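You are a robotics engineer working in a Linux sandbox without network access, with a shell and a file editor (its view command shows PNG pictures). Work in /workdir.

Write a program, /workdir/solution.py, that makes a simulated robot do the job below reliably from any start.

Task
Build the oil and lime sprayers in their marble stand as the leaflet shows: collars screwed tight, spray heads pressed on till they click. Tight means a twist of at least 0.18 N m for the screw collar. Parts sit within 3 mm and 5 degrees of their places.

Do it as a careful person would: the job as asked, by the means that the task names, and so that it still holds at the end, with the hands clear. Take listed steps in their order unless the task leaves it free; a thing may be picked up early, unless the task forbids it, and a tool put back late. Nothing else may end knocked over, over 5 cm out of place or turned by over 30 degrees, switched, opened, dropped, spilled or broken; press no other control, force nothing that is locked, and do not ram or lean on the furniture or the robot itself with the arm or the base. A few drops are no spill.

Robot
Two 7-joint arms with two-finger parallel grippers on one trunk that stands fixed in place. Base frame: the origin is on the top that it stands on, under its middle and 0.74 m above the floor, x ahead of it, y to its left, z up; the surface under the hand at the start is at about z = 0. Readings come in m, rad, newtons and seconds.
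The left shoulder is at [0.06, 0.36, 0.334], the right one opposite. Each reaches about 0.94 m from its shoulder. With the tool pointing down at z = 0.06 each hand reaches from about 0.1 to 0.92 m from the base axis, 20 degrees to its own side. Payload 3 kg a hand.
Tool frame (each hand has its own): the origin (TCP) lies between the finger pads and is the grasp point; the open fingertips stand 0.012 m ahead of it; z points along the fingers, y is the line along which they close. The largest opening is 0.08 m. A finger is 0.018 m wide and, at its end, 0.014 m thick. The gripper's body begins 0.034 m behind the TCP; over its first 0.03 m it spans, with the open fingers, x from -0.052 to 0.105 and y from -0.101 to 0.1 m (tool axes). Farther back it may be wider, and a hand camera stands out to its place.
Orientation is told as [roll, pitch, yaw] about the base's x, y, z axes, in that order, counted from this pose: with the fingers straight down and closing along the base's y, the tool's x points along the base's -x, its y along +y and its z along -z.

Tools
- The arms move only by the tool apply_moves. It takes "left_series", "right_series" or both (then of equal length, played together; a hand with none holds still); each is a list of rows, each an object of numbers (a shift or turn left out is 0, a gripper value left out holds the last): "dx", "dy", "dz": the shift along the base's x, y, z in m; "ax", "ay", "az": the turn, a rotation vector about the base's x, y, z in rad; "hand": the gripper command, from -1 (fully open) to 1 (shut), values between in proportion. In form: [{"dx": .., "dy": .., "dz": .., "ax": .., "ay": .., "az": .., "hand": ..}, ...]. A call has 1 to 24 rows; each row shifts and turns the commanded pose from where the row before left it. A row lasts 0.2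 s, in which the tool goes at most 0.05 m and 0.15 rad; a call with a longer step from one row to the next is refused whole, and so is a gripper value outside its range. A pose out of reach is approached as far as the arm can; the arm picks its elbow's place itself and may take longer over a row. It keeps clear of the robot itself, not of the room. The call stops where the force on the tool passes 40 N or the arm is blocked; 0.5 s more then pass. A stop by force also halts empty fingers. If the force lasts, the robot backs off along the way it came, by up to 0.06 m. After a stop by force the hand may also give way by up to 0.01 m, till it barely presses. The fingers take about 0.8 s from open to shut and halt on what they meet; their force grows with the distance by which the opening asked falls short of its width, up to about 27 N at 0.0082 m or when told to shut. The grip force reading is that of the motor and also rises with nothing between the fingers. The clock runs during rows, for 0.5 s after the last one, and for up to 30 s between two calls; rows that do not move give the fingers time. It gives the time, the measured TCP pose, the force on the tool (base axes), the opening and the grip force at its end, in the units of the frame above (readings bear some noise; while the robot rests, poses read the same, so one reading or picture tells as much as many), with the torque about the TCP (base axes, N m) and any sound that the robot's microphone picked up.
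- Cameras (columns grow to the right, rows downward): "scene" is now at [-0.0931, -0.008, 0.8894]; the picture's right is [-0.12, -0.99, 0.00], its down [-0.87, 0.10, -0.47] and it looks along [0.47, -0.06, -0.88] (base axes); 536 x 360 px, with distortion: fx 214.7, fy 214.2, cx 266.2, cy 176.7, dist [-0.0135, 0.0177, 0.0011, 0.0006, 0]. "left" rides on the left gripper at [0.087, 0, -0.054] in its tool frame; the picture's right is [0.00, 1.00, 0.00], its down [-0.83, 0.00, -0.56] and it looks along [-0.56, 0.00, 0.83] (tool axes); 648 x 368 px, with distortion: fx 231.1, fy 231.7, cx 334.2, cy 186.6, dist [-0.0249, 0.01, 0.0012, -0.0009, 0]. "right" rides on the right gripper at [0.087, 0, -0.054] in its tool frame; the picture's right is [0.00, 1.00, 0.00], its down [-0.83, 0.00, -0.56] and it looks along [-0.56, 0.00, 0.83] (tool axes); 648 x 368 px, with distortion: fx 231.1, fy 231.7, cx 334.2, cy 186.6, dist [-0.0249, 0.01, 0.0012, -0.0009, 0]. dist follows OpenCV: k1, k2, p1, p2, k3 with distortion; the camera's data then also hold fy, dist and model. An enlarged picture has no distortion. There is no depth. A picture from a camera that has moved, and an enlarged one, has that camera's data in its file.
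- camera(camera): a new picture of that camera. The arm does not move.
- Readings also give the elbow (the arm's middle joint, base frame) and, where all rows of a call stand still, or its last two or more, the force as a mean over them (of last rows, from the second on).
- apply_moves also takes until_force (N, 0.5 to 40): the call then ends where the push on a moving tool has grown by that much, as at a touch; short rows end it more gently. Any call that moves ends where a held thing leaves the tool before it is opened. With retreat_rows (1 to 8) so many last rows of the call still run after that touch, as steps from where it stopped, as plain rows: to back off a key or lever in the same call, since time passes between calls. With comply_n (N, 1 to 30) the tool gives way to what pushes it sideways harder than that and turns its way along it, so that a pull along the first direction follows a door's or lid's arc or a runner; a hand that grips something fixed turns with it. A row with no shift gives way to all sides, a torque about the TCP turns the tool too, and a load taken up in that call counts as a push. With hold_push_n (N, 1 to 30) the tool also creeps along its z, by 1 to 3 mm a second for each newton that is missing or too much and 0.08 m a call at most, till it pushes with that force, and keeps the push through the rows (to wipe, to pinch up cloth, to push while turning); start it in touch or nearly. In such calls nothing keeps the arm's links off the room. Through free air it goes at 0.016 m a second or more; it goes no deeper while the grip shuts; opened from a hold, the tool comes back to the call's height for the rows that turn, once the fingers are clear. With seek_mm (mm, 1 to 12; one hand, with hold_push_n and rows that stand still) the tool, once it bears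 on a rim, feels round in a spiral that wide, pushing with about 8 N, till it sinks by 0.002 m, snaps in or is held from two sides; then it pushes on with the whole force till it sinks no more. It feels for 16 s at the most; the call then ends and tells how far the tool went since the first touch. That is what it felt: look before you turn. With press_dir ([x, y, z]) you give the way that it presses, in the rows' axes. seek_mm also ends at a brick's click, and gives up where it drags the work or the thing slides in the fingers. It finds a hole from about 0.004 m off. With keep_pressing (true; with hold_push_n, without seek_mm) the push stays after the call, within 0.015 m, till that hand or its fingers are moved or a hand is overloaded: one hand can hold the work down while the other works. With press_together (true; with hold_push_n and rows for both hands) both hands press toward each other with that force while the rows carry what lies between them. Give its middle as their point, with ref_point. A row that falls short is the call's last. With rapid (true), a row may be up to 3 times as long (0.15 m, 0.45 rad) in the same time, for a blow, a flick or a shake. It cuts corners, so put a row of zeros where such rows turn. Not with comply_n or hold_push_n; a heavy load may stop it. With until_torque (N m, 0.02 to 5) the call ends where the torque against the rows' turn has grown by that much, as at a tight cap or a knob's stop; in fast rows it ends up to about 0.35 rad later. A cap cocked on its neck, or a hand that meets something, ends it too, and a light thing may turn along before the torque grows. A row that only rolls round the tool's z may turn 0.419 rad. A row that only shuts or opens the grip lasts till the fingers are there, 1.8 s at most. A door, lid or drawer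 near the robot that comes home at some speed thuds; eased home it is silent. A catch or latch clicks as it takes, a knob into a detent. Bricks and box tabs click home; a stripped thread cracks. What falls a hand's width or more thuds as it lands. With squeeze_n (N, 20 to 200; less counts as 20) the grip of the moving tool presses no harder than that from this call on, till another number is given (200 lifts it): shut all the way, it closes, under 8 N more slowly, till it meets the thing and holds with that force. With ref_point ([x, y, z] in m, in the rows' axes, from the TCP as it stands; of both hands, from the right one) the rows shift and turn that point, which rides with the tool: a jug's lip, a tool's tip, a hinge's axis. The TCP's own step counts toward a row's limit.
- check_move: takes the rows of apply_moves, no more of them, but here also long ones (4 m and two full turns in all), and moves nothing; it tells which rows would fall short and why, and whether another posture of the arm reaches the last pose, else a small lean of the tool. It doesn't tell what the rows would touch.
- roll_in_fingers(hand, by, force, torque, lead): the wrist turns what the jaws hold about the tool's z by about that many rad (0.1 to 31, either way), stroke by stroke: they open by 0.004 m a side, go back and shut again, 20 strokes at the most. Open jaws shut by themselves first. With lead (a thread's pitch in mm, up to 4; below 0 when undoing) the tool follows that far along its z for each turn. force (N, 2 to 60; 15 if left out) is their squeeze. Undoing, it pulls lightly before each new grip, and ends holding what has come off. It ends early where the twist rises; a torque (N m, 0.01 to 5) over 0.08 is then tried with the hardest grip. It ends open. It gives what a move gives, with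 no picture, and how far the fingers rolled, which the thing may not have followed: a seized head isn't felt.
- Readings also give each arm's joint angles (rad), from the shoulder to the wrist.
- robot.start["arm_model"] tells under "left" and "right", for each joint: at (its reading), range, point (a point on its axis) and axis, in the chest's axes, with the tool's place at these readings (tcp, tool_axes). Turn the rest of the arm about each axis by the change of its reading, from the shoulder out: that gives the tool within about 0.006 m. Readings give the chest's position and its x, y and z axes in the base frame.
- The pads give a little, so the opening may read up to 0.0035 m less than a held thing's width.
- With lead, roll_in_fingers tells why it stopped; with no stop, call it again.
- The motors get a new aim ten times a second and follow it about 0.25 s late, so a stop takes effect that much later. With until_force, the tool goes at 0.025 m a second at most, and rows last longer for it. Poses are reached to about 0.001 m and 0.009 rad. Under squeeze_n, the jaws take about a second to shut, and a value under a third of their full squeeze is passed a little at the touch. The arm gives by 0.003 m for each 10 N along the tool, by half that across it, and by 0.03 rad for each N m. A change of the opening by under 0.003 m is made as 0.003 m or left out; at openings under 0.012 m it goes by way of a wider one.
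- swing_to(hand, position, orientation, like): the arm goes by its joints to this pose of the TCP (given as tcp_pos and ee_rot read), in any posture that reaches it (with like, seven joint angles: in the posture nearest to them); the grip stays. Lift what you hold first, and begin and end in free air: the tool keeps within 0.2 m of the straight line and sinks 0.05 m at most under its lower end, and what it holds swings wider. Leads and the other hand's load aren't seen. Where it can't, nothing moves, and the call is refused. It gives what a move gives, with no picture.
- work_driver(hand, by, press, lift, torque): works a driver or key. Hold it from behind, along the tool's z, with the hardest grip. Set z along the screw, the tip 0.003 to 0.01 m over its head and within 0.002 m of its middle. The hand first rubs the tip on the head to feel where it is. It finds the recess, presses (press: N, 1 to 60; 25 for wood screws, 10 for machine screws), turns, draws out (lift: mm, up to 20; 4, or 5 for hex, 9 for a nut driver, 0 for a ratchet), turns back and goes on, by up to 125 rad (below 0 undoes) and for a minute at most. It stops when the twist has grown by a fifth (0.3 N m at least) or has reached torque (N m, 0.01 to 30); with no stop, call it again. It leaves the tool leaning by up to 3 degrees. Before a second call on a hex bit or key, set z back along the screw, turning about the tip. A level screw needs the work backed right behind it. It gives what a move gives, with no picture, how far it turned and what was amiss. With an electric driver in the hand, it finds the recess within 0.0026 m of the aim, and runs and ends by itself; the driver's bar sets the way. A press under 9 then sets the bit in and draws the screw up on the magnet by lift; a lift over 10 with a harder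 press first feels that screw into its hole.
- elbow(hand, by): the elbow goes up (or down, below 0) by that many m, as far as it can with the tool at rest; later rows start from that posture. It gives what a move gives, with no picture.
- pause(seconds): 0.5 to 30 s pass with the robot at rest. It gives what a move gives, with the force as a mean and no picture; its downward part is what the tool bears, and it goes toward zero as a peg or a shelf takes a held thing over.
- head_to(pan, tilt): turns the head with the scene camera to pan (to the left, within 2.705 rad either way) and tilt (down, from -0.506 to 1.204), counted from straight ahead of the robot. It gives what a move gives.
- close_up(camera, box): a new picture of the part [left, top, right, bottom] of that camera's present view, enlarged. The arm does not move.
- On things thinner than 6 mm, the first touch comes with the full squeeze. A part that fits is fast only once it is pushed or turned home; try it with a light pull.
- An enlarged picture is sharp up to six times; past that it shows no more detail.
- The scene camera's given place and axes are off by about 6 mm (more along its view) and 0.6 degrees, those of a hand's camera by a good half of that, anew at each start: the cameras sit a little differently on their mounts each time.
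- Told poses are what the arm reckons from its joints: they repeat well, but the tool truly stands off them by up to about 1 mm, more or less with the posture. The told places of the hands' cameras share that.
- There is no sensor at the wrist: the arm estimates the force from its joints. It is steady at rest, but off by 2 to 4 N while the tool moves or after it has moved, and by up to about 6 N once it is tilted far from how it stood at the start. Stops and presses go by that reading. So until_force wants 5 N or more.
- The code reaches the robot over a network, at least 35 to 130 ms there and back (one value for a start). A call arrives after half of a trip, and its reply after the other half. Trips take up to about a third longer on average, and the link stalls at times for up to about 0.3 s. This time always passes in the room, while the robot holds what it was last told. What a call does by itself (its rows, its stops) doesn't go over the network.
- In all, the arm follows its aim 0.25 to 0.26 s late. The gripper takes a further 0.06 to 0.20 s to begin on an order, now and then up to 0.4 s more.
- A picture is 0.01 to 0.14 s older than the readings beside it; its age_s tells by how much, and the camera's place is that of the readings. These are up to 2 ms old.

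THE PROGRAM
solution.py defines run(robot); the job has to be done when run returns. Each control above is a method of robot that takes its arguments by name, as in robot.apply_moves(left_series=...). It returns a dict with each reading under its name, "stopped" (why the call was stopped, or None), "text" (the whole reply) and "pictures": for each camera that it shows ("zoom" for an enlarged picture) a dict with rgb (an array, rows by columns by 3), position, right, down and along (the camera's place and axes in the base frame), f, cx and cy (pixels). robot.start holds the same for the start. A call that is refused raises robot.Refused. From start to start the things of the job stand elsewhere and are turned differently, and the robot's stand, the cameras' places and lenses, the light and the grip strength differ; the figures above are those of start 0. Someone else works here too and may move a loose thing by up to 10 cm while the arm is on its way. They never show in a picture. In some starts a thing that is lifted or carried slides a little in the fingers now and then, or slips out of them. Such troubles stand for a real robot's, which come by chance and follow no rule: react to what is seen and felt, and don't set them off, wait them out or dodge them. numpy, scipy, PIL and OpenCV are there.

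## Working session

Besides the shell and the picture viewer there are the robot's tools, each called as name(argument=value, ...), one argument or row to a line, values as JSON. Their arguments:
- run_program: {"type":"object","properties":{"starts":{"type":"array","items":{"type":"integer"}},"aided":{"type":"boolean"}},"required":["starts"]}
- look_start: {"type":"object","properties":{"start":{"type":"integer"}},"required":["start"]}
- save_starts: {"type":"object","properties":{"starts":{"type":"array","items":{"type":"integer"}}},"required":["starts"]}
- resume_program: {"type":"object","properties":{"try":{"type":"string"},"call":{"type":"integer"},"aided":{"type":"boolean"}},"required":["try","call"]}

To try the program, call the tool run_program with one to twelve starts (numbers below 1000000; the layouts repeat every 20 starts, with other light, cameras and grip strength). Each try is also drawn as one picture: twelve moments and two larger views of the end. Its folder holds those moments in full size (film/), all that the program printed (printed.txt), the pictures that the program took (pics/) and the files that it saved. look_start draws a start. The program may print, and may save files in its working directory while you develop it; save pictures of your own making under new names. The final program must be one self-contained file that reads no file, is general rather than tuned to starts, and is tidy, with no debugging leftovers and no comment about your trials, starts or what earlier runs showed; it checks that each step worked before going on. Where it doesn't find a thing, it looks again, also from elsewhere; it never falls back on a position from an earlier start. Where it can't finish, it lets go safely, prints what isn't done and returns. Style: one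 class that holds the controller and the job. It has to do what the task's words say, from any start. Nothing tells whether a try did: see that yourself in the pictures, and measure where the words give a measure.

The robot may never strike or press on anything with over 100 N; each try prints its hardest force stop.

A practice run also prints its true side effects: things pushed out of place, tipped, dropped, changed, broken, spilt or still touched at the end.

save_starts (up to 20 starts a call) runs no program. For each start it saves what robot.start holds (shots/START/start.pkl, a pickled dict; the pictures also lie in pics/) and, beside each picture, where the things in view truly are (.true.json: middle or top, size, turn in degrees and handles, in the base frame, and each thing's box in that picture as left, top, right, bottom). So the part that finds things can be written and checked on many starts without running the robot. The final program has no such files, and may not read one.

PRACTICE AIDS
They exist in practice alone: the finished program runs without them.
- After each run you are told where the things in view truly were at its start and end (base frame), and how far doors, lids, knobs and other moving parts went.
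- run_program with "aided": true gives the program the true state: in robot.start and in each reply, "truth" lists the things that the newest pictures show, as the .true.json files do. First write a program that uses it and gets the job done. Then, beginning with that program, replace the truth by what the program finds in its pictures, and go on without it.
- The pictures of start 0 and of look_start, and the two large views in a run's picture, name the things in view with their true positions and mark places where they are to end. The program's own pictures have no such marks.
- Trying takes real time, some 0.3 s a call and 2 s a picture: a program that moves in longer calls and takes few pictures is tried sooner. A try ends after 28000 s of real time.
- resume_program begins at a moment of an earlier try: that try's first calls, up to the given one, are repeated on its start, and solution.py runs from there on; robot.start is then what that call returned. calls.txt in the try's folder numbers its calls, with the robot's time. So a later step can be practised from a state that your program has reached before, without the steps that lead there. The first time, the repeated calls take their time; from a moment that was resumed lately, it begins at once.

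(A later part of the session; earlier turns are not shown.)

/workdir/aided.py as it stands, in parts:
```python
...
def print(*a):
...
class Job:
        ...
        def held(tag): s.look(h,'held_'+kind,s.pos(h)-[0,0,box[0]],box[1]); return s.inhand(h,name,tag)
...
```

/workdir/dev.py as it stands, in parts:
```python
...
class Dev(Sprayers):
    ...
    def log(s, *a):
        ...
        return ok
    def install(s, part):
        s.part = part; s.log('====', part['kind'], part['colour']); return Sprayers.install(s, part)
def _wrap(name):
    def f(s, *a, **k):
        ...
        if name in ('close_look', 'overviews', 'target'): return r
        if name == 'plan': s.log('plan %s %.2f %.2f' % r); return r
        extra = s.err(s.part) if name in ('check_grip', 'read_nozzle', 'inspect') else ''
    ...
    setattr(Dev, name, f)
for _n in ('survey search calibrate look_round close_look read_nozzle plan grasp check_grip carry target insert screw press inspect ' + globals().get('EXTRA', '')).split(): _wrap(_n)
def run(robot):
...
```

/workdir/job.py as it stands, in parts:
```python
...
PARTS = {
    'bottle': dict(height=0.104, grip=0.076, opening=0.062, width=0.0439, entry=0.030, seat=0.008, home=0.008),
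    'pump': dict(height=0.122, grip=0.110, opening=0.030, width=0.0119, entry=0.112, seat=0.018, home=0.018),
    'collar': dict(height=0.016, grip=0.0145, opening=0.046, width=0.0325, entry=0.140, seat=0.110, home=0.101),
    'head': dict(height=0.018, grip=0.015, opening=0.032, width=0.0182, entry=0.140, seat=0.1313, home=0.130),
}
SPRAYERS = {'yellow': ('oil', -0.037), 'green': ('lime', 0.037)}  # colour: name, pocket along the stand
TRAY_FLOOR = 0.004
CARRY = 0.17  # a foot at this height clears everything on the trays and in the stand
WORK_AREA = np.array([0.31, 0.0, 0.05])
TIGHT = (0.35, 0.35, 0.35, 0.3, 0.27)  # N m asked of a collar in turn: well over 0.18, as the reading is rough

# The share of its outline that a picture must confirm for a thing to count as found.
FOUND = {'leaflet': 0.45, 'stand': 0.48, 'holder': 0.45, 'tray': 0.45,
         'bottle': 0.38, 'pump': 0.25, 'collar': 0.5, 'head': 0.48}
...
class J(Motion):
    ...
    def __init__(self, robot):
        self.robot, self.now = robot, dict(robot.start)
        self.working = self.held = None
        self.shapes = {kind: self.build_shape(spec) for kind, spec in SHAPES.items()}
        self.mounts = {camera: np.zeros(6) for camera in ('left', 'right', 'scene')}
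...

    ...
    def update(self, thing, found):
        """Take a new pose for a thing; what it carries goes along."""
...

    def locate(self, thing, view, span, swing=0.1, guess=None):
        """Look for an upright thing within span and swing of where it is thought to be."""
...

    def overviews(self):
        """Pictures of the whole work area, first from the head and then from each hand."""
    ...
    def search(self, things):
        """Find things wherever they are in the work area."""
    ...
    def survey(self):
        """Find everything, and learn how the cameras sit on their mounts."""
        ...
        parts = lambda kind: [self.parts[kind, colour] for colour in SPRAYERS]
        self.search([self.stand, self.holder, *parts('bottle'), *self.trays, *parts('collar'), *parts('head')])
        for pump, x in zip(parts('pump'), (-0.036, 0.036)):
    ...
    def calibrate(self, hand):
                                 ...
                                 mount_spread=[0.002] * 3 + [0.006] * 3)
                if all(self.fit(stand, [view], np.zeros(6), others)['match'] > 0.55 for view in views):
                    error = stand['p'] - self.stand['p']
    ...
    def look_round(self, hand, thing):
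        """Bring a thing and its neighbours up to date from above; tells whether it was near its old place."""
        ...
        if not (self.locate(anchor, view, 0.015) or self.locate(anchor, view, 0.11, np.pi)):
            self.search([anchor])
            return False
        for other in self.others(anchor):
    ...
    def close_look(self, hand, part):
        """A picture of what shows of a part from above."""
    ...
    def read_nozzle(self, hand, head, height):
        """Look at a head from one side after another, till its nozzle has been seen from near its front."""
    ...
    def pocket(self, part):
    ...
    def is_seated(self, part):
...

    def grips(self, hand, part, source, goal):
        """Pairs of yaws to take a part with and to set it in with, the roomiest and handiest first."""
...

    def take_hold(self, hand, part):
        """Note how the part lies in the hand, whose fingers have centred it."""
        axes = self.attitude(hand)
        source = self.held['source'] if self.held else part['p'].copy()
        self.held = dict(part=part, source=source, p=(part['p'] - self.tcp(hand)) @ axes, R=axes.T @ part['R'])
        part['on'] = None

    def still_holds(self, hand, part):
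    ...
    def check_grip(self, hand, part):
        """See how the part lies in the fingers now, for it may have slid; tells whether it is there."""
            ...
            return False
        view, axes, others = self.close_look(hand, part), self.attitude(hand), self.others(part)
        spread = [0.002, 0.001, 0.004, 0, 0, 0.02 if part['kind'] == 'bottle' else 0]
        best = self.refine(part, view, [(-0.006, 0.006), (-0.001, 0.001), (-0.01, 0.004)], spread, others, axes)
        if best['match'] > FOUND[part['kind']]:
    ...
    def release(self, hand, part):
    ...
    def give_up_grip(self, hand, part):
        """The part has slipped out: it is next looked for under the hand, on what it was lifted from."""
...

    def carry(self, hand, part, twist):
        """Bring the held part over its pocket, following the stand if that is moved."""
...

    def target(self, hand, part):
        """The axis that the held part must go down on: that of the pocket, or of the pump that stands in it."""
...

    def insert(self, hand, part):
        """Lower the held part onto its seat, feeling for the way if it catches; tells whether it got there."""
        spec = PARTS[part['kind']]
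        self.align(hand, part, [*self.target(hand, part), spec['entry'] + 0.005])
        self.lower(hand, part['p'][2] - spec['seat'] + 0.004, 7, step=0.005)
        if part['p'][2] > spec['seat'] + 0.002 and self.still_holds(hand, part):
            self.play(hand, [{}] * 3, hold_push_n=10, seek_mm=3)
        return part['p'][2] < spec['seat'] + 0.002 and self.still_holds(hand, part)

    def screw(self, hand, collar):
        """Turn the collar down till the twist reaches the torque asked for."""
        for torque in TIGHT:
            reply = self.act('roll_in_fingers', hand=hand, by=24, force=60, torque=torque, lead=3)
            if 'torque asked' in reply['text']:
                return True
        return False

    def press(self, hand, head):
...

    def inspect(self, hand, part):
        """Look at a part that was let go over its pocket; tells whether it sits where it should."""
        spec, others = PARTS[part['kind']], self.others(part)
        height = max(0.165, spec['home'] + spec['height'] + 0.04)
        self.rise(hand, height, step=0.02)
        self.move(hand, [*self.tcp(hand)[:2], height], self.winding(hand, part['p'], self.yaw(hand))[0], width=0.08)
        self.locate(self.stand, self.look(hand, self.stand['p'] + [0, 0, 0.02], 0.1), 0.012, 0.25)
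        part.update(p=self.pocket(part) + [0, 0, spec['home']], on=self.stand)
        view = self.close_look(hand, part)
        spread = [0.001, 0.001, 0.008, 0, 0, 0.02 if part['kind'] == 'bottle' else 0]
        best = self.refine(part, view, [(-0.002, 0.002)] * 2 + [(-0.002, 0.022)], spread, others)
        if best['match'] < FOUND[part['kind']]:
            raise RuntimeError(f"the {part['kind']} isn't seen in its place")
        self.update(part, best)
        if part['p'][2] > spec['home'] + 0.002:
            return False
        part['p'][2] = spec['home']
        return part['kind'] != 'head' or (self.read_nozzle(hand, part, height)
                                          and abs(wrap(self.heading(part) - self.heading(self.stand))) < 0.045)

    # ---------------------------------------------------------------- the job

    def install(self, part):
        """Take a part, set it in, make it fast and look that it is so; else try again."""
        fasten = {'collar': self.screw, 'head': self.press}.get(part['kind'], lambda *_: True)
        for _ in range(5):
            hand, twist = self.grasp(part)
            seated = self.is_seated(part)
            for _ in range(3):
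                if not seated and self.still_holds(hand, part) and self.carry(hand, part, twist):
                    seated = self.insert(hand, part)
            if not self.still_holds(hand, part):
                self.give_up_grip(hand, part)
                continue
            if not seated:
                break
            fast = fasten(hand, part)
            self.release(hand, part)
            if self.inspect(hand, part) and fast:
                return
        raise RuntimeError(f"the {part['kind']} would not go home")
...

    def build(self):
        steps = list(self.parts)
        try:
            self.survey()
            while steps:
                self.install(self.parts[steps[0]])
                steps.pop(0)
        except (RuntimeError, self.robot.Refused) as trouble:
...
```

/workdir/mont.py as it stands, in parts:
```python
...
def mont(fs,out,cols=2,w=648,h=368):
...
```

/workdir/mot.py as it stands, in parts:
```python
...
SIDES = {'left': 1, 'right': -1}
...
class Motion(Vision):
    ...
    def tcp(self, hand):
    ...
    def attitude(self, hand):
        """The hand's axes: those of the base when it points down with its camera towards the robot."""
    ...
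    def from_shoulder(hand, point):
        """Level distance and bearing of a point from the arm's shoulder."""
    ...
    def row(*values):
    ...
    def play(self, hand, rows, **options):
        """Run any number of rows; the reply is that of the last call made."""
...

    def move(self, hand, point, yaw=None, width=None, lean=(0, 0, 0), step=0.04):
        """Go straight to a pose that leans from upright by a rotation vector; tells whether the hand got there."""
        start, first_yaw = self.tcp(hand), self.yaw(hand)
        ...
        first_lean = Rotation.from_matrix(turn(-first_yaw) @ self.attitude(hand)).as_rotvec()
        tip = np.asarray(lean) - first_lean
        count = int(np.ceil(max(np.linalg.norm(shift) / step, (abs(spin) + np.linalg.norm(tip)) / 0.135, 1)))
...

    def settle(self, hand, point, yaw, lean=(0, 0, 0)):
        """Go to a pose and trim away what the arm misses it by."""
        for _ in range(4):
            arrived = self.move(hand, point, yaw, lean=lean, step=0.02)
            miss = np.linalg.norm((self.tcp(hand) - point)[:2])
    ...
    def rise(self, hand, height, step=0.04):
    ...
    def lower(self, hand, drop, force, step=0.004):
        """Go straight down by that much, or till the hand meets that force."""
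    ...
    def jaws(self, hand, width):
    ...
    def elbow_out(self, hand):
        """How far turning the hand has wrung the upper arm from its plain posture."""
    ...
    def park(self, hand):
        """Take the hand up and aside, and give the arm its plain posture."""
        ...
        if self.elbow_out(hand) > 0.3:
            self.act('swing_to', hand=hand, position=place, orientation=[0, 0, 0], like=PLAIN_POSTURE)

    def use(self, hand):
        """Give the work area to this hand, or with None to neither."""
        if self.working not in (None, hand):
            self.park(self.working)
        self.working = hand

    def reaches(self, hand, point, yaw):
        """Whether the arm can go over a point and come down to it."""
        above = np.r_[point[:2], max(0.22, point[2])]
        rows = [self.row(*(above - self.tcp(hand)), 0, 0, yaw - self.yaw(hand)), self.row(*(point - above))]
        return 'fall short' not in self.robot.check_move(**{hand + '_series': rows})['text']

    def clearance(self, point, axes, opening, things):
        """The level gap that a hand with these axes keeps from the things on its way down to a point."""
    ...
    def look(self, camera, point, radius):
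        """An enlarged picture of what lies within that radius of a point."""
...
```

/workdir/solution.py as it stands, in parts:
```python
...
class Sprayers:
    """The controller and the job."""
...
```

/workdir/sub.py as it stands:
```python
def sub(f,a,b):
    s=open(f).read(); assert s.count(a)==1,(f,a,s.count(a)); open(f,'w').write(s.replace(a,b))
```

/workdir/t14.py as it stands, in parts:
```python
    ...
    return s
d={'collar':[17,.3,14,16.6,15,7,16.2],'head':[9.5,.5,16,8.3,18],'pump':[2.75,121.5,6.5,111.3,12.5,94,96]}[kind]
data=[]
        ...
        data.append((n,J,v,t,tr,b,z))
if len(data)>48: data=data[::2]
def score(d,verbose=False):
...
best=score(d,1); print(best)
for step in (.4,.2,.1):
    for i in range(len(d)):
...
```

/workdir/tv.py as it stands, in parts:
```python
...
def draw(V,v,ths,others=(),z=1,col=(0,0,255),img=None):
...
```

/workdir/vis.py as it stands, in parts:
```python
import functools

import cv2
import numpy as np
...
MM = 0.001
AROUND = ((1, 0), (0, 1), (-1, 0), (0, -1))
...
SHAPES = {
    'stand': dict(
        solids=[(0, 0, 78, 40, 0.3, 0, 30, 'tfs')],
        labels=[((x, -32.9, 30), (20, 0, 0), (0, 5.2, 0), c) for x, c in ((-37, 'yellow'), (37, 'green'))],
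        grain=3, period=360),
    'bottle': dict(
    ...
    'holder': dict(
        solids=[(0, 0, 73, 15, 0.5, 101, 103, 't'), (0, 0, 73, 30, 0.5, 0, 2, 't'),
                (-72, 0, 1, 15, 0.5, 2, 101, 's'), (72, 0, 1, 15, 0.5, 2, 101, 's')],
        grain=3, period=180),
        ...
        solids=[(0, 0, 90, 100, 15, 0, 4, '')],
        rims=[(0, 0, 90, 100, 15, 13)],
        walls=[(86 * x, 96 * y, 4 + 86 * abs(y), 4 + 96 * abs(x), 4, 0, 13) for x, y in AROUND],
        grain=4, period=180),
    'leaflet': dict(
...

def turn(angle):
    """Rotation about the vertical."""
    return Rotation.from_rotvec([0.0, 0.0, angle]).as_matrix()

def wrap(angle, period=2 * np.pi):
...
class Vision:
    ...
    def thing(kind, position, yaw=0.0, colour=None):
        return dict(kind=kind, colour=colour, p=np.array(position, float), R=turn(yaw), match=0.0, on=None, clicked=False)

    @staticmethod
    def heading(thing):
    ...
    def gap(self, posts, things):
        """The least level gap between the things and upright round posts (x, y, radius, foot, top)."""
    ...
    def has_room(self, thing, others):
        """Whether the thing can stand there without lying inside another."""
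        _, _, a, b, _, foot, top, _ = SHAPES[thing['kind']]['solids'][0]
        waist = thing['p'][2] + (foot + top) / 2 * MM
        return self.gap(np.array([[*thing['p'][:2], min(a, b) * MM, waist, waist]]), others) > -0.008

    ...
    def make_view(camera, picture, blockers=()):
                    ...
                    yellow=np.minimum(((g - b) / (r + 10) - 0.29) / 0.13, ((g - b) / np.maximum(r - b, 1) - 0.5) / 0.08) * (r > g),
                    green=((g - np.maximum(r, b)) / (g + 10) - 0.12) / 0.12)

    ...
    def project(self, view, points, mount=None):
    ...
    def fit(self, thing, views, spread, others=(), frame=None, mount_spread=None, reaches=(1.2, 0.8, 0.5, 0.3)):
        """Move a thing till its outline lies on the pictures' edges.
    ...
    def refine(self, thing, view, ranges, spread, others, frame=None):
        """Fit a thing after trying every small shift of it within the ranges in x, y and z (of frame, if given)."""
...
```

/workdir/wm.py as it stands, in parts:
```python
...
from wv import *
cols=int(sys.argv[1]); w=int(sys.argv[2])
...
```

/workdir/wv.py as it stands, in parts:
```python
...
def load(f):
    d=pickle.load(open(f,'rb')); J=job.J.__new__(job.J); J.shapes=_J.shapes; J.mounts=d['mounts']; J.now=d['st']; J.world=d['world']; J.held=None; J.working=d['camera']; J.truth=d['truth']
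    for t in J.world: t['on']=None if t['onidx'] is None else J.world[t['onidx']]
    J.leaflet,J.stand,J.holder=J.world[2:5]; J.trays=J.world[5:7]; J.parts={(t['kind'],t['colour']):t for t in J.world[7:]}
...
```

```bash
cd /workdir && cp job.py job_v1.bak && cp mot.py mot_v1.bak && python3 - <<'EOF'
from sub import sub
# ---- motion: lean as state
sub('vis.py',"on=None, clicked=False)","on=None,\n                    clicked=False, refuted=[])")
sub('vis.py','''def turn(angle):
    """Rotation about the vertical."""
    return Rotation.from_rotvec([0.0, 0.0, angle]).as_matrix()''','''def turn(angle, lean=0.0):
    """Rotation about the vertical, of something that may lean about its y."""
    return Rotation.from_euler('yz', [lean, angle]).as_matrix()''')
sub('mot.py','''    def move(self, hand, point, yaw=None, width=None, lean=(0, 0, 0), step=0.04):
        """Go straight to a pose that leans from upright by a rotation vector; tells whether the hand got there."""''',
'''    def move(self, hand, point, yaw=None, width=None, step=0.04):
        """Go straight to a point and yaw, leaning as is set; tells whether the hand got there."""''')
sub('mot.py',"tip = np.asarray(lean) - first_lean","tip = [0, self.lean, 0] - first_lean")
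sub('mot.py',"def settle(self, hand, point, yaw, lean=(0, 0, 0)):","def settle(self, hand, point, yaw):")
sub('mot.py',"self.move(hand, point, yaw, lean=lean, step=0.02)","self.move(hand, point, yaw, step=0.02)")
sub('mot.py',"orientation=[0, 0, 0], like","orientation=[0, self.lean, 0], like")
sub('mot.py','''            self.park(self.working)
        self.working = hand''','''            self.lean = 0.0
            self.park(self.working)
        self.working = hand''')
sub('mot.py','''    def reaches(self, hand, point, yaw):
        """Whether the arm can go over a point and come down to it."""
        above = np.r_[point[:2], max(0.22, point[2])]
        rows = [self.row(*(above - self.tcp(hand)), 0, 0, yaw - self.yaw(hand)), self.row(*(point - above))]
''','''    def reaches(self, hand, point, yaw, lean=0.0):
        """Whether the arm can go over a point and come down to it."""
        above = np.r_[point[:2], max(0.22, point[2])]
        rows = [self.row(*(above - self.tcp(hand)), 0, 0, yaw - self.yaw(hand)),
                self.row(0, 0, 0, *turn(yaw)[:, 1] * (lean - self.now[hand + '_ee_rot'][1])),
                self.row(*(point - above))]
''')
s=open('job.py').read()
a=s.index("    def locate("); b=s.index("    def overviews(")
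s=s[:a]+'''    def tray_under(self, point):
        for tray in self.trays:
            if tray['match'] and (np.abs((point - tray['p']) @ tray['R'])[:2] < TRAY_SIZE).all():
                return tray

    def doubt(self, thing):
        """What speaks against a place that a wide search has turned up."""
        astray = thing['kind'] in PARTS and not self.tray_under(thing['p'])
        return 0.2 * (astray + sum(np.linalg.norm(thing['p'] - place) < 0.02 for place in thing['refuted']))

    def locate(self, thing, view, span, swing=0.1, guess=None):
        """Look for an upright thing within span and swing of where it is thought to be."""
        shape, others, is_wide = self.shapes[thing['kind']], self.others(thing), np.max(span) > 0.03
        guess = dict(thing, p=np.array(thing['p'] if guess is None else guess), R=turn(self.heading(thing)), match=0.0)
        spread = [0.004, 0.004, 0, 0, 0, 0.05 if shape['period'] else 0]
        screens, count = (others, 6) if is_wide else (others + self.riders(thing), 2)
        fits = []
        for trial in self.candidates(view, guess, np.ones(2) * span, swing, screens, count):
            spin = trial['R'] @ thing['R'].T
            riders = [dict(t, p=trial['p'] + spin @ (t['p'] - thing['p']), R=spin @ t['R']) for t in self.riders(thing)]
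            rough = self.fit(trial, [view], spread, others + riders)
            reach = 1.5 * shape['grain']
            fits += [rough, self.refine(rough, view, [(-reach, reach)] * 2 + [(0, 0)], spread, others + riders)]
        trust = lambda found: found['match'] - is_wide * self.doubt(found)
        best = max(fits, key=trust, default=guess)
        if trust(best) < FOUND[thing['kind']]:
            return False
        if is_wide and thing['kind'] in PARTS:
            best['p'][2] = TRAY_FLOOR if self.tray_under(best['p']) else 0.0
        self.update(thing, best)
        if is_wide:
            self.locate(thing, view, min(0.03, 8 * shape['grain']), 0.05)
        return True

'''+s[b:]
a=s.index("    def grips("); b=s.index("    def take_hold(")
s=s[:a]+'''    def grips(self, hand, part, source, goal, lean):
        """Pairs of yaws to take a part with and to set it in with, the roomiest and handiest first."""
        kind, own, wanted = part['kind'], self.heading(part), self.heading(self.stand)
        opening, others = PARTS[kind]['opening'], self.others(part)

        def rate(point, yaw):
            yaw, winding = self.winding(hand, point, yaw)
            room = self.clearance(point, turn(yaw, lean), opening, others)
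            return yaw, room, 100 * max(0.0, 0.015 - room) + 10 * max(0.0, winding - 2.5)

        options = []
        quarters = [rate(goal, wanted + k * np.pi / 2) for k in range(4)]
        for offset in np.radians(np.arange(0, 360, 90 if kind == 'bottle' else 5)):
            take, room, cost = rate(source, own + offset)
            if kind == 'head':
                cost += 0.5 * abs(wrap(offset - np.pi / 2)) + (abs(np.sin(offset)) < 0.6)
            elif kind == 'pump':
                cost += 0.5 * abs(np.cos(take - self.heading(self.holder)))
            for put, put_room, put_cost in [rate(goal, wanted + offset)] if kind == 'head' else quarters:
                if kind != 'head':
                    put_cost += 0.3 * (1 + np.cos(put - wanted) * np.sign(SPRAYERS[part['colour']][1]))
                if min(room, put_room) > 0.001:
                    effort = 0.1 * abs(put - take) + 0.05 * abs(take - self.yaw(hand))
                    options.append((cost + put_cost + effort, take, put))
        return [(take, put) for _, take, put in sorted(options)]

    def hands_for(self, *points):
        """The hands that may reach all the points, the handier one first."""
        spans = {hand: np.array([self.from_shoulder(hand, point)[0] for point in points]) for hand in SIDES}
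        strain = lambda hand: (3 * np.maximum(0, 0.335 - spans[hand]).sum() + np.maximum(0, spans[hand] - 0.7).sum()
                               + 0.01 * (hand != self.working))
        return [hand for hand in sorted(SIDES, key=strain) if 0.26 < spans[hand].min() and spans[hand].max() < 0.86]

    def make_ready(self, hand):
        """Give this hand the work area, with its arm in a posture that leaves it free to turn."""
        self.use(hand)
        if self.elbow_out(hand) > 1.0:
            self.park(hand)

    def plan(self, part):
        """Choose a grip: the hand, its yaw and lean, its height on the part, and its yaw against the stand later."""
        spec = PARTS[part['kind']]
        for lean, higher in WAYS if part['kind'] in ('collar', 'head') else WAYS[:1]:
            height = spec['grip'] + higher
            source, goal = part['p'] + [0, 0, height], self.pocket(part) + [0, 0, spec['home'] + height]
            for hand in self.hands_for(source, goal):
                reaches = functools.cache(lambda at_goal, yaw: self.reaches(hand, goal if at_goal else source, yaw, lean))
                for number, (take, put) in enumerate(self.grips(hand, part, source, goal, lean)):
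                    if number == 0:
                        self.make_ready(hand)
                    if reaches(False, take) and reaches(True, put):
                        return dict(hand=hand, yaw=take, lean=lean, height=height, twist=put - self.heading(self.stand))
        if self.make_room(part):
            return self.plan(part)
        raise RuntimeError(f"no hand can get at the {part['kind']}")

    def rim_grips(self, tray, shift):
        """Places and yaws to pinch a tray's rim with, that have room before and after a shift; the best first."""
        load = [thing for thing in self.others(tray) if self.tray_under(thing['p']) is tray]
        fixed = [thing for thing in self.others(tray) if not any(thing is rider for rider in load)]
        options = []
        for x, y in AROUND:
            for along in np.arange(-0.06, 0.061, 0.01):
                point = tray['p'] + tray['R'] @ np.r_[(TRAY_SIZE - 0.004) * [x, y] + along * np.array([y, x]), 0.018]
                for yaw in self.heading(tray) + abs(x) * np.pi / 2 + np.array([0, np.pi]):
                    room = min(self.clearance(point, turn(yaw), 0.022, load + fixed),
                               self.clearance(point + shift, turn(yaw), 0.022, fixed))
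                    if room > 0.003:
                        options.append((abs(along) - 5 * min(room, 0.02), *point, yaw))
        return [(np.array(point), yaw) for _, *point, yaw in sorted(options)], load

    def make_room(self, part):
        """Draw the tray of a part that is hemmed in a little away from the nearer arm's base; once for a tray."""
        tray = self.tray_under(part['p'])
        if not tray or tray.get('drawn'):
            return False
        tray['drawn'] = True
        away = turn(self.from_shoulder('left' if part['p'][1] > 0 else 'right', part['p'])[1])[:, 0]
        rim = self.shapes['tray']['points'] @ tray['R'].T + tray['p']
        neighbours = [thing for thing in self.others(tray) if thing['p'][2] == 0]
        for shift in np.outer([0.04, 0.033, 0.026, 0.02], away):
            if self.gap(np.c_[(rim + shift)[:, :2], np.tile([0.004, 0, 0.013], (len(rim), 1))], neighbours) < 0:
                continue
            options, load = self.rim_grips(tray, shift)
            for point, yaw in options:
                for hand in self.hands_for(point, point + shift):
                    self.make_ready(hand)
                    yaw = self.winding(hand, point, yaw)[0]
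                    if self.reaches(hand, point, yaw) and self.reaches(hand, point + shift, yaw):
                        return self.draw_tray(hand, tray, load, point, yaw, shift)
        return False

    def draw_tray(self, hand, tray, load, point, yaw, shift):
        """Pinch a tray's rim and slide the tray with its load; tells whether it went."""
        before = tray['p'].copy()
        self.hover(hand, point, yaw, 0.022)
        self.locate(tray, self.look(hand, tray['p'], 0.16), 0.015)
        point, before = point + tray['p'] - before, tray['p'].copy()
        if self.settle(hand, point + [0, 0, 0.025], yaw) and not self.lower(hand, 0.025, 8)['stopped']:
            self.jaws(hand, 0)
            if self.opening(hand) > 0.002:
                self.play(hand, [self.row(*shift / 12)] * 12, until_force=20)
            self.jaws(hand, 0.022)
        gone = (self.tcp(hand) - point) * [1, 1, 0]
        self.rise(hand, 0.21)
        for thing in [tray, *load]:
            thing['p'] = thing['p'] + gone
        self.look_round(hand, tray)
        return np.linalg.norm(tray['p'] - before) > 0.01

    def hover(self, hand, point, yaw, width=None, lean=0.0):
        """Go over a point at a height that clears everything."""
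        height = max(0.21, point[2] + 0.09)
        self.rise(hand, 0.21)
        self.lean = lean
        return self.move(hand, [*point[:2], height], yaw, width)

    def grasp(self, part):
        """Find a part afresh and close a hand on it; gives the grip."""
        spec = PARTS[part['kind']]
        top = lambda: part['p'] + [0, 0, spec['height']]
        for _ in range(8):
            hand, yaw = itemgetter('hand', 'yaw')(self.plan(part))
            self.hover(hand, top(), yaw, spec['opening'])
            if not self.look_round(hand, part):
                continue
            if part['kind'] == 'head' and not self.read_nozzle(hand, part, max(0.16, top()[2] + 0.04)):
                continue
            grip = self.plan(part)
            hand, yaw, before = grip['hand'], grip['yaw'], self.heading(part)
            self.hover(hand, top(), yaw, spec['opening'], grip['lean'])
            self.move(hand, top() + [0, 0, 0.035], yaw)
            if not self.locate(part, self.close_look(hand, part), 0.004, 0.05):
                continue
            if not self.settle(hand, top() + [0, 0, 0.018], yaw + wrap(self.heading(part) - before)):
                continue
            if self.lower(hand, self.tcp(hand)[2] - part['p'][2] - grip['height'], 8)['stopped']:
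                continue
            self.jaws(hand, 0)
            if abs(self.opening(hand) - spec['width']) < 0.0025:
                self.held = dict(grip, part=part, source=part['p'].copy())
                self.take_hold(hand, part)
                return hand
            self.jaws(hand, spec['opening'])
        raise RuntimeError(f"could not take hold of the {part['kind']}")

'''+s[b:]
open('job.py','w').write(s)
sub('vis.py',"import functools\n","import functools\nfrom operator import itemgetter\n")
sub('job.py',"close a hand on it; gives the grip.","close a hand on it; gives that hand.")
sub('job.py','''        source = self.held['source'] if self.held else part['p'].copy()
        self.held = dict(part=part, source=source, p=(part['p'] - self.tcp(hand)) @ axes, R=axes.T @ part['R'])
''','''        self.held.update(p=(part['p'] - self.tcp(hand)) @ axes, R=axes.T @ part['R'])
''')
sub('job.py','"""Note how the part lies in the hand, whose fingers have centred it."""','"""Note how the part lies in the hand."""')
sub('job.py',"view, axes, others = self.close_look(hand, part), self.attitude(hand), self.others(part)","view, axes, others = self.close_look(hand, part), turn(self.yaw(hand)), self.others(part)")
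sub('job.py',"spread = [0.002, 0.001, 0.004, 0, 0,","spread = [0.002, 0.0015, 0.004, 0, 0,")
sub('job.py',"(-0.001, 0.001), (-0.01, 0.004)]","(-0.0025, 0.0025), (-0.01, 0.004)]")
sub('job.py',"opening=0.046","opening=0.042")
sub('job.py',"TRAY_FLOOR = 0.004\n","""TRAY_FLOOR = 0.004
TRAY_SIZE = np.array([0.09, 0.1])  # half length, half width
# Ways to take a flat part, the plainest first: the hand's lean, and how much higher it grips.
WAYS = ((0.0, 0.0), (0.2, 0.002), (-0.2, 0.002), (0.0, 0.008), (0.38, 0.004), (-0.38, 0.004))
""")
sub('job.py',"        self.working = self.held = None\n","        self.working, self.held, self.lean = None, None, 0.0\n")
sub('job.py',"self.search([self.stand, self.holder, *parts('bottle'), *self.trays, *parts('collar'), *parts('head')])","self.search([self.stand, self.holder, *self.trays, *parts('bottle'), *parts('collar'), *parts('head')])")
sub('job.py',"if all(self.fit(stand, [view], np.zeros(6), others)['match'] > 0.55 for view in views):","""checks = [self.fit(stand, [view], [0.0005] * 3 + [0] * 3, others, reaches=(0.4,)) for view in views]
                if all(check['match'] > 0.55 for check in checks):""")
sub('job.py','''            self.search([anchor])
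            return False''','''            anchor['refuted'].append(anchor['p'])
            self.search([anchor])
            return False''')
s=open('job.py').read()
a=s.index("    def carry("); b=s.index("    def target(")
s=s[:a]+'''    def carry(self, hand, part):
        """Bring the held part over its pocket, following the stand if that is moved."""
        height = CARRY + self.held['height']
        self.rise(hand, height, step=0.02)
        for _ in range(5):
            if not self.check_grip(hand, part):
                return False
            place = self.pocket(part) + [0, 0, PARTS[part['kind']]['home'] + self.held['height']]
            yaw = self.winding(hand, place, self.heading(self.stand) + self.held['twist'])[0]
            if self.elbow_out(hand) > 0.3 and not self.reaches(hand, place, yaw, self.lean):
                self.park(hand)
            self.move(hand, [*place[:2], height], yaw, step=0.03)
            if not self.still_holds(hand, part):
                return False
            if self.find_stand(hand, 0.006, 0.05) and np.linalg.norm((self.pocket(part) - self.tcp(hand))[:2]) < 0.008:
                return self.check_grip(hand, part)
        raise RuntimeError('could not bring a part over the stand')

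    def find_stand(self, hand, span, swing):
        """Bring the stand's place up to date; tells whether it was near the old one."""
        view = self.look(hand, self.stand['p'] + [0, 0, 0.02], 0.1)
        return self.locate(self.stand, view, span, swing) or self.look_round(hand, self.stand)

    def align(self, hand, part, foot):
        """Move the hand so that the held part stands upright on that point, turned as the stand wants it."""
        period = {'bottle': np.pi / 2, 'head': 2 * np.pi}.get(part['kind'])
        yaw = self.yaw(hand) + (wrap(self.heading(self.stand) - self.heading(part), period) if period else 0.0)
        return self.settle(hand, foot - turn(yaw, self.lean) @ self.held['p'], yaw)

'''+s[b:]
a=s.index("    def insert("); b=s.index("    def screw(")
s=s[:a]+'''    def insert(self, hand, part):
        """Lower the held part onto its seat, feeling for the way if it catches; tells whether it got there."""
        spec = PARTS[part['kind']]
        if not self.align(hand, part, [*self.target(hand, part), spec['entry'] + 0.005]):
            return False
        touched = self.lower(hand, part['p'][2] - spec['seat'] + 0.006, 7, step=0.005)['stopped']
        if part['p'][2] > spec['seat'] + 0.002 and self.still_holds(hand, part):
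            self.play(hand, [{}] * 3, hold_push_n=10, seek_mm=3, press_dir=[0, 0, -1])
        return bool(touched) and part['p'][2] < spec['seat'] + 0.002 and self.still_holds(hand, part)

    def make_fast(self, hand, part):
        """Screw or press the seated part home, if it needs that and lies square in the hand; tells whether it is fast."""
        fasten = {'collar': self.screw, 'head': self.press}.get(part['kind'])
        is_square = not self.lean and np.linalg.norm(self.held['p'] + [0, 0, PARTS[part['kind']]['grip']]) < 0.003
        return fasten is None or (is_square and fasten(hand, part))

'''+s[b:]
a=s.index("    def inspect("); b=s.index("    def build(")
s=s[:a]+'''    def inspect(self, hand, part):
        """Look at a part that was let go over its pocket; tells whether it sits where it should."""
        spec = PARTS[part['kind']]
        height = max(0.165, spec['home'] + spec['height'] + 0.04)
        spread = [0.001, 0.001, 0.008, 0, 0, 0.02 if part['kind'] == 'bottle' else 0]
        self.rise(hand, height, step=0.02)
        self.lean = 0.0
        for aside in (0.0, 1.6, 1.6):
            self.move(hand, [*part['p'][:2], height], self.winding(hand, part['p'], self.yaw(hand) + aside)[0], 0.08)
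            part['on'] = self.stand
            self.find_stand(hand, 0.012, 0.25)
            part['p'] = self.pocket(part) + [0, 0, spec['home']]
            found = self.refine(part, self.close_look(hand, part), [(-0.002, 0.002)] * 2 + [(-0.002, 0.022)],
                                spread, self.others(part))
            if found['match'] > FOUND[part['kind']]:
                break
        else:
            raise RuntimeError(f"the {part['kind']} isn't seen in its place")
        self.update(part, found)
        if part['p'][2] > spec['home'] + 0.002:
            return False
        part['p'][2] = spec['home']
        return part['kind'] != 'head' or (self.read_nozzle(hand, part, height)
                                          and abs(wrap(self.heading(part) - self.heading(self.stand))) < 0.05)

    # ---------------------------------------------------------------- the job

    def install(self, part):
        """Take a part, set it in, make it fast and look that it is so; else try again."""
        for _ in range(6):
            hand = self.grasp(part)
            seated = self.is_seated(part)
            for _ in range(3):
                if not seated and self.still_holds(hand, part) and self.carry(hand, part):
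                    seated = self.insert(hand, part)
            if not self.still_holds(hand, part):
                self.give_up_grip(hand, part)
                continue
            if not seated:
                break
            fast = self.make_fast(hand, part)
            self.release(hand, part)
            if self.inspect(hand, part) and fast:
                return
        raise RuntimeError(f"the {part['kind']} would not go home")

    def stand_down(self):
        """Put back what is still held, and take the hands away."""
        if self.held:
            hand, part, source, height = itemgetter('hand', 'part', 'source', 'height')(self.held)
            self.rise(hand, CARRY + height, step=0.02)
            self.move(hand, [*source[:2], CARRY + height], self.held['yaw'], step=0.03)
            self.lower(hand, part['p'][2] - source[2] + 0.003, 7, step=0.005)
            self.release(hand, part)
        self.use(None)

'''+s[b:]
open('job.py','w').write(s)
sub('job.py',"""            self.survey()
""","""            self.survey()
            for colour in SPRAYERS:
                self.plan(self.parts['collar', colour])  # makes room, if need be, while the stand is still empty
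""")
sub('dev.py',"if name == 'plan': s.log('plan %s %.2f %.2f' % r); return r","if name == 'plan': s.log('plan %(hand)s %(yaw).2f lean %(lean).2f h %(height).4f' % r); return r")
sub('dev.py',"target insert screw press inspect '","target insert screw press inspect make_room draw_tray make_fast '")
sub('dev.py',"""    def install(s, part):""","""    def park(s, hand):
        q = s.elbow_out(hand); Sprayers.park(s, hand); s.log('park', hand, '%.2f %.2f' % (q, s.elbow_out(hand)))
    def install(s, part):""")
sub('wv.py',"J.held=None;","J.held=None; J.lean=0.0;")
sub('wv.py',"    for t in J.world: t['on']=","    for t in J.world: t.setdefault('refuted',[]); t['on']=")
EOF
cat > t24.py <<'EOF'
"""offline survey on first search view"""
from wv import *
for f in sorted(glob.glob('runs/%s*/w002_search*'%sys.argv[1]))[int(sys.argv[2])::2]:
    J,v,t=load(f); out=f[9:16]; t0=time.time(); J.mounts['scene'][:]=0; d=os.path.dirname(f)
    parts=lambda kind:[J.parts[kind,c] for c in SPRAYERS]; off=None
    for t in [J.stand,J.holder,*J.trays,*parts('bottle'),*parts('collar'),*parts('head')]:
        ok=J.locate(t,v,(0.2,0.44),np.pi,[*WORK_AREA[:2],t['p'][2]])
        tr=true(J,t)
        if t['kind'] in('tray','holder'):
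            c=[u for n in(('black tray','grey tray') if t['kind']=='tray' else('pump holder',)) if (u:=first_truth(d,n))]
            tr=min((dict(p=np.r_[u['centre'][:2],0]) for u in c),key=lambda u:np.linalg.norm(u['p']-t['p']),default=None)
        if tr is None: out+=' %s?'%t['kind'][:2]; continue
        e=(t['p']-tr['p'])[:2]*1e3; off=e if off is None else off
        out+=' %s%.0f/%.0f%s'%(t['kind'][:2],t['match']*100,np.linalg.norm(e-off),'' if ok else '!!')
    print(out,'%.0fs'%(time.time()-t0),flush=True)
EOF
(python3 t24.py 02[37] 0 > my/a.txt 2>&1 &); python3 t24.py 02[37] 1; sleep 5; cat my/a.txt
```

```text
start43 st61/0 ho58/3 tr62/3 tr51/6 bo42/4 bo54/2 co75/2 co75/3 he56/2 he61/4 10s
start46 st62/0 ho55/6 tr66/8 tr48/1 bo40/3 bo49/2 co79/4 co76/6 he57/1 he61/2 10s
start48 st67/0 ho60/2 tr67/20 tr69/2 bo52/2 bo63/2 co77/2 co75/3 he65/2 he54/2 10s
start50 st72/0 ho61/2 tr75/1 tr69/18 bo46/2 bo53/2 co79/2 co79/1 he60/2 he58/2 9s
start52 st63/0 ho62/5 tr62/8 tr57/2 bo59/3 bo70/2 co81/4 co77/5 he70/2 he72/3 9s
start54 st75/0 ho59/3 tr89/2 tr67/4 bo66/4 bo67/2 co75/3 co74/4 he78/3 he62/4 9s
start56 st64/0 ho65/2 tr81/0 tr72/1 bo46/4 bo65/1 co77/2 co74/2 he70/2 he64/3 9s
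start42 st71/0 ho61/148 tr65/4 tr52/12 bo50/2 bo50/3 co75/3 co74/4 he61/2 he52/3 10s
start45 st69/0 ho60/2 tr65/16 tr60/2 bo45/3 bo52/2 co79/2 co75/2 he63/2 he53/2 10s
start47 st70/0 ho63/1 tr71/1 tr83/1 bo49/2 bo53/2 co76/1 co75/2 he57/2 he59/2 9s
start49 st65/0 ho56/2 tr75/0 tr92/1 bo47/2 bo45/1 co75/2 co71/3 he0/326!! he52/3 9s
start51 st68/0 ho65/1 tr84/2 tr63/1 bo49/1 bo57/1 co83/2 co81/1 he69/1 he61/1 9s
start53 st64/0 ho66/1 tr75/2 tr63/1 bo43/1 bo51/1 co80/1 co76/1 he52/0 he55/1 9s
start55 st66/0 ho64/1 tr91/1 tr76/1 bo46/3 bo53/2 co80/2 co78/3 he64/2 he55/3 9s
```

```bash
cd /workdir && cat > t22.py <<'EOF'
from wv import *
ims=[]
for r in('027_start48','027_start50','023_start45','023_start42'):
    J,v,t=load(glob.glob('runs/%s/w002*'%r)[0]); J.mounts['scene'][:]=0
    for t in [J.stand,J.holder,*J.trays]: J.locate(t,v,(0.2,0.44),np.pi,[*WORK_AREA[:2],t['p'][2]])
    T=first_truth('runs/'+r,'black tray'); off=J.stand['p']-true(J,J.stand)['p']; print(first_truth('runs/'+r,'pump holder')['centre'],J.holder['p'])
    tr=J.thing('tray',np.r_[T['centre'][:2],0]+off,np.radians(T['yaw'])); oth=[J.holder,J.stand,J.leaflet]
    est=min(J.trays,key=lambda u:np.linalg.norm(u['p']-tr['p']))
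    b=J.fit(tr,[v],[.004,.004,0,0,0,.05],oth); c=J.refine(est,v,[(-.03,.03)]*2+[(0,0)],[.02,.02,0,0,0,.05],oth)
    print(r,'%.2f %.2f %.2f'%(b['match'],est['match'],c['match']),(b['p']-tr['p'])*1e3,(est['p']-tr['p'])*1e3,(c['p']-tr['p'])*1e3)
    im=draw(J,v,[b],oth,z=3,col=(0,255,0)); draw(J,v,[est],oth,z=3,img=im); c=(J.project(v,tr['p'])*3).astype(int); c=np.clip(c,260,np.array(im.shape[1::-1])-260); ims.append(im[c[1]-260:c[1]+260,c[0]-260:c[0]+260])
mont(ims,'my/m.png',4,480,480)
EOF
python3 t22.py
```

```text
[0.371, -0.188, 0.056] [ 0.4 -0.2  0. ]
027_start48 0.82 0.67 0.67 [-0.7  1.1  0. ] [-19.6   1.9  -0. ] [-19.6   1.9  -0. ]
[0.369, -0.188, 0.056] [ 0.4 -0.2  0. ]
027_start50 0.94 0.69 0.69 [ 0.9 -2.2  0. ] [-17.5  -1.2   0. ] [-17.5  -1.2   0. ]
[0.37, -0.205, 0.056] [ 0.4 -0.2  0. ]
023_start45 0.69 0.65 0.65 [1.7 2.1 0. ] [-8.6 13.8 -0. ] [-8.6 13.8 -0. ]
[0.364, -0.203, 0.056] [ 0.5 -0.1  0. ]
023_start42 0.52 0.52 0.48 [-0.5  0.8  0. ] [-12.1   1.4   0. ] [-20.5   1.8   0. ]
```

View /workdir/my/m.png

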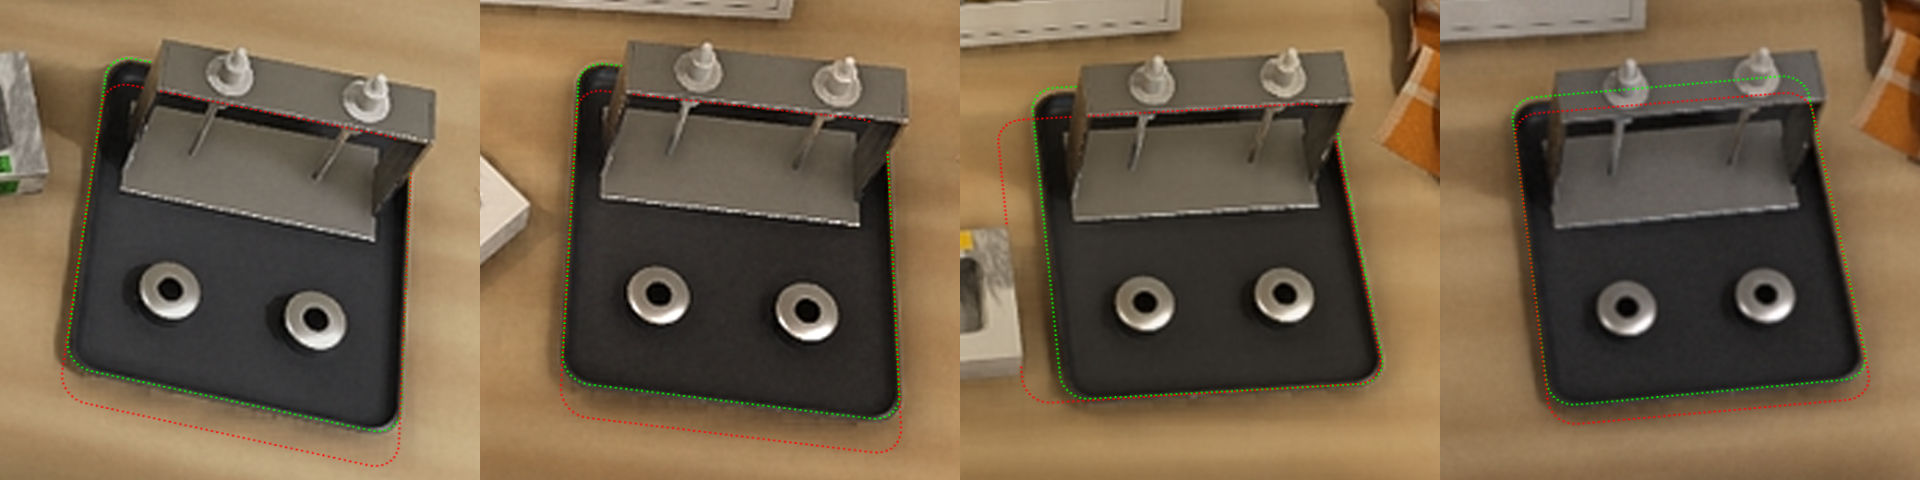

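```bash
cd /workdir && python3 - <<'EOF'
from sub import sub
sub('vis.py','''        _, _, a, b, _, foot, top, _ = SHAPES[thing['kind']]['solids'][0]
        waist = thing['p'][2] + (foot + top) / 2 * MM
        return self.gap(np.array([[*thing['p'][:2], min(a, b) * MM, waist, waist]]), others) > -0.008''','''        posts = []
        for x, y, a, b, _, foot, top, _ in SHAPES[thing['kind']]['solids']:
            for end in (-1, 1):
                middle = thing['p'] + thing['R'] @ [x + end * max(0, a - b), y, (foot + top) / 2] * MM
                posts.append([*middle[:2], min(a, b) * MM, middle[2], middle[2]])
        return self.gap(np.array(posts), others) > -0.008''')
sub('vis.py',"""        rims=[(0, 0, 90, 100, 15, 13)],
""","""        rims=[(0, 0, 90, 100, 15, 13)],
        spots=[((84 * x + 60 * k * y, 94 * y + 60 * k * x, 10), 'grey') for x, y in AROUND for k in (-1, 1)],
""")
sub('vis.py',"                    green=((g","                    grey=(0.4 - (r - b) / (r + 25)) / 0.12,\n                    green=((g")
s=open('t14.py').read()
s=s.replace("    return s\n","""    if kind=='holder':
        s['solids']=[(0,0,d[0],d[1],.5,d[2]-2,d[2],'t'),(0,0,d[3],d[4],.5,0,d[5],'t')]+[(k*d[6],0,1,d[7],.5,2,d[2]-2,'s') for k in(-1,1)]
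    return s
""",1).replace("d={'collar'","d={'holder':[73,15,103,73,30,2,72,15],'collar'")
s=s.replace("if len(data)>48","""if kind=='holder':
    for f in sorted(glob.glob('runs/027*/w*look_round_pump.pkl')+glob.glob('runs/027*/w*look_round_collar.pkl')):
        J,v,t=load(f); t=J.holder; b=J.fit(t,[v],[.003,.003,0,0,0,.02],J.others(t)+J.riders(t)); data.append((f[-8:-4],J,v,t,b,b,0))
    data=data[::2]
if len(data)>48""").replace("(.4,.2,.1)","((1.,.5) if kind=='holder' else (.4,.2,.1))")
open('t14.py','w').write(s)
EOF
(timeout 500 python3 t14.py holder > my/c.txt 2>&1 &) ; python3 t24.py 02[37] 1;  python3 t24.py 02[37] 0; cat my/c.txt
```

```text
start43 st61/0 ho58/3 tr62/3 tr56/3 bo42/4 bo54/2 co75/2 co75/3 he62/2 he56/4 9s
start46 st62/0 ho55/6 tr66/8 tr48/1 bo40/3 bo49/2 co79/4 co76/6 he60/1 he56/2 8s
start48 st67/0 ho60/2 tr82/1 tr69/2 bo52/2 bo63/2 co77/2 co75/3 he65/2 he54/2 10s
start50 st72/0 ho61/2 tr94/2 tr70/4 bo46/2 bo53/2 co79/2 co79/1 he66/1 he54/1 9s
start52 st63/0 ho63/5 tr62/8 tr57/2 bo59/3 bo70/2 co81/4 co77/5 he70/2 he76/3 8s
start54 st75/0 ho59/3 tr89/2 tr67/4 bo66/4 bo67/2 co75/3 co74/4 he78/3 he62/4 8s
start56 st64/0 ho65/2 tr81/0 tr72/1 bo46/4 bo65/1 co77/2 co74/2 he70/2 he64/3 8s
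start42 st71/0 ho56/3 tr68/1 tr65/3 bo50/2 bo50/3 co75/3 co74/4 he61/2 he52/3 8s
start45 st69/0 ho60/2 tr68/3 tr60/2 bo45/3 bo52/2 co79/2 co75/2 he58/1 he58/2 8s
start47 st70/0 ho63/1 tr84/1 tr72/1 bo49/2 bo53/2 co76/1 co75/2 he64/2 he49/2 9s
start49 st65/0 ho56/2 tr92/1 tr74/0 bo47/2 bo45/1 co75/2 co71/3 he0/326!! he52/3 8s
start51 st68/0 ho65/1 tr84/2 tr63/1 bo49/1 bo57/1 co83/2 co81/1 he69/1 he61/1 9s
start53 st64/0 ho66/1 tr75/2 tr63/1 bo43/1 bo51/1 co80/1 co76/1 he62/0 he53/1 9s
start55 st66/0 ho64/1 tr91/1 tr76/1 bo46/3 bo53/2 co80/2 co78/3 he64/2 he55/3 9s
pump 7 [5.8 0.  0.1 0. ] [0.5 0.  0.1 0. ]
llar 8 [ 7. -0.  0. -0.] [0.4 0.  0.  0. ]
6.382891478012398
1.0 [72.0, 16.0, 102.0, 73, 30, 2, 71.0, 15] 7.192750729113418
0.5 [73.5, 16.0, 102.0, 73.5, 30.5, 2, 71.0, 15] 7.481562481018722
pump 7 [ 7.4  0.2 -0.2  0. ] [0.3 0.2 0.5 0. ]
llar 8 [ 7.5  0.2 -0.2  0. ] [0.3 0.2 0.4 0. ]
```

```bash
cd /workdir && python3 - <<'EOF'
from sub import sub
sub('vis.py',"""        solids=[(0, 0, 73, 15, 0.5, 101, 103, 't'), (0, 0, 73, 30, 0.5, 0, 2, 't'),
                (-72, 0, 1, 15, 0.5, 2, 101, 's'), (72, 0, 1, 15, 0.5, 2, 101, 's')],""","""        solids=[(0, 0, 73.5, 16, 0.5, 100, 102.3, 't'), (0, 0, 73.5, 30.5, 0.5, 0, 2, 't'),
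                (-71, 0, 1, 15, 0.5, 2, 100, 's'), (71, 0, 1, 15, 0.5, 2, 100, 's')],""")
EOF
python3 build.py job.py dev.py
```

```text
1197 lines
```

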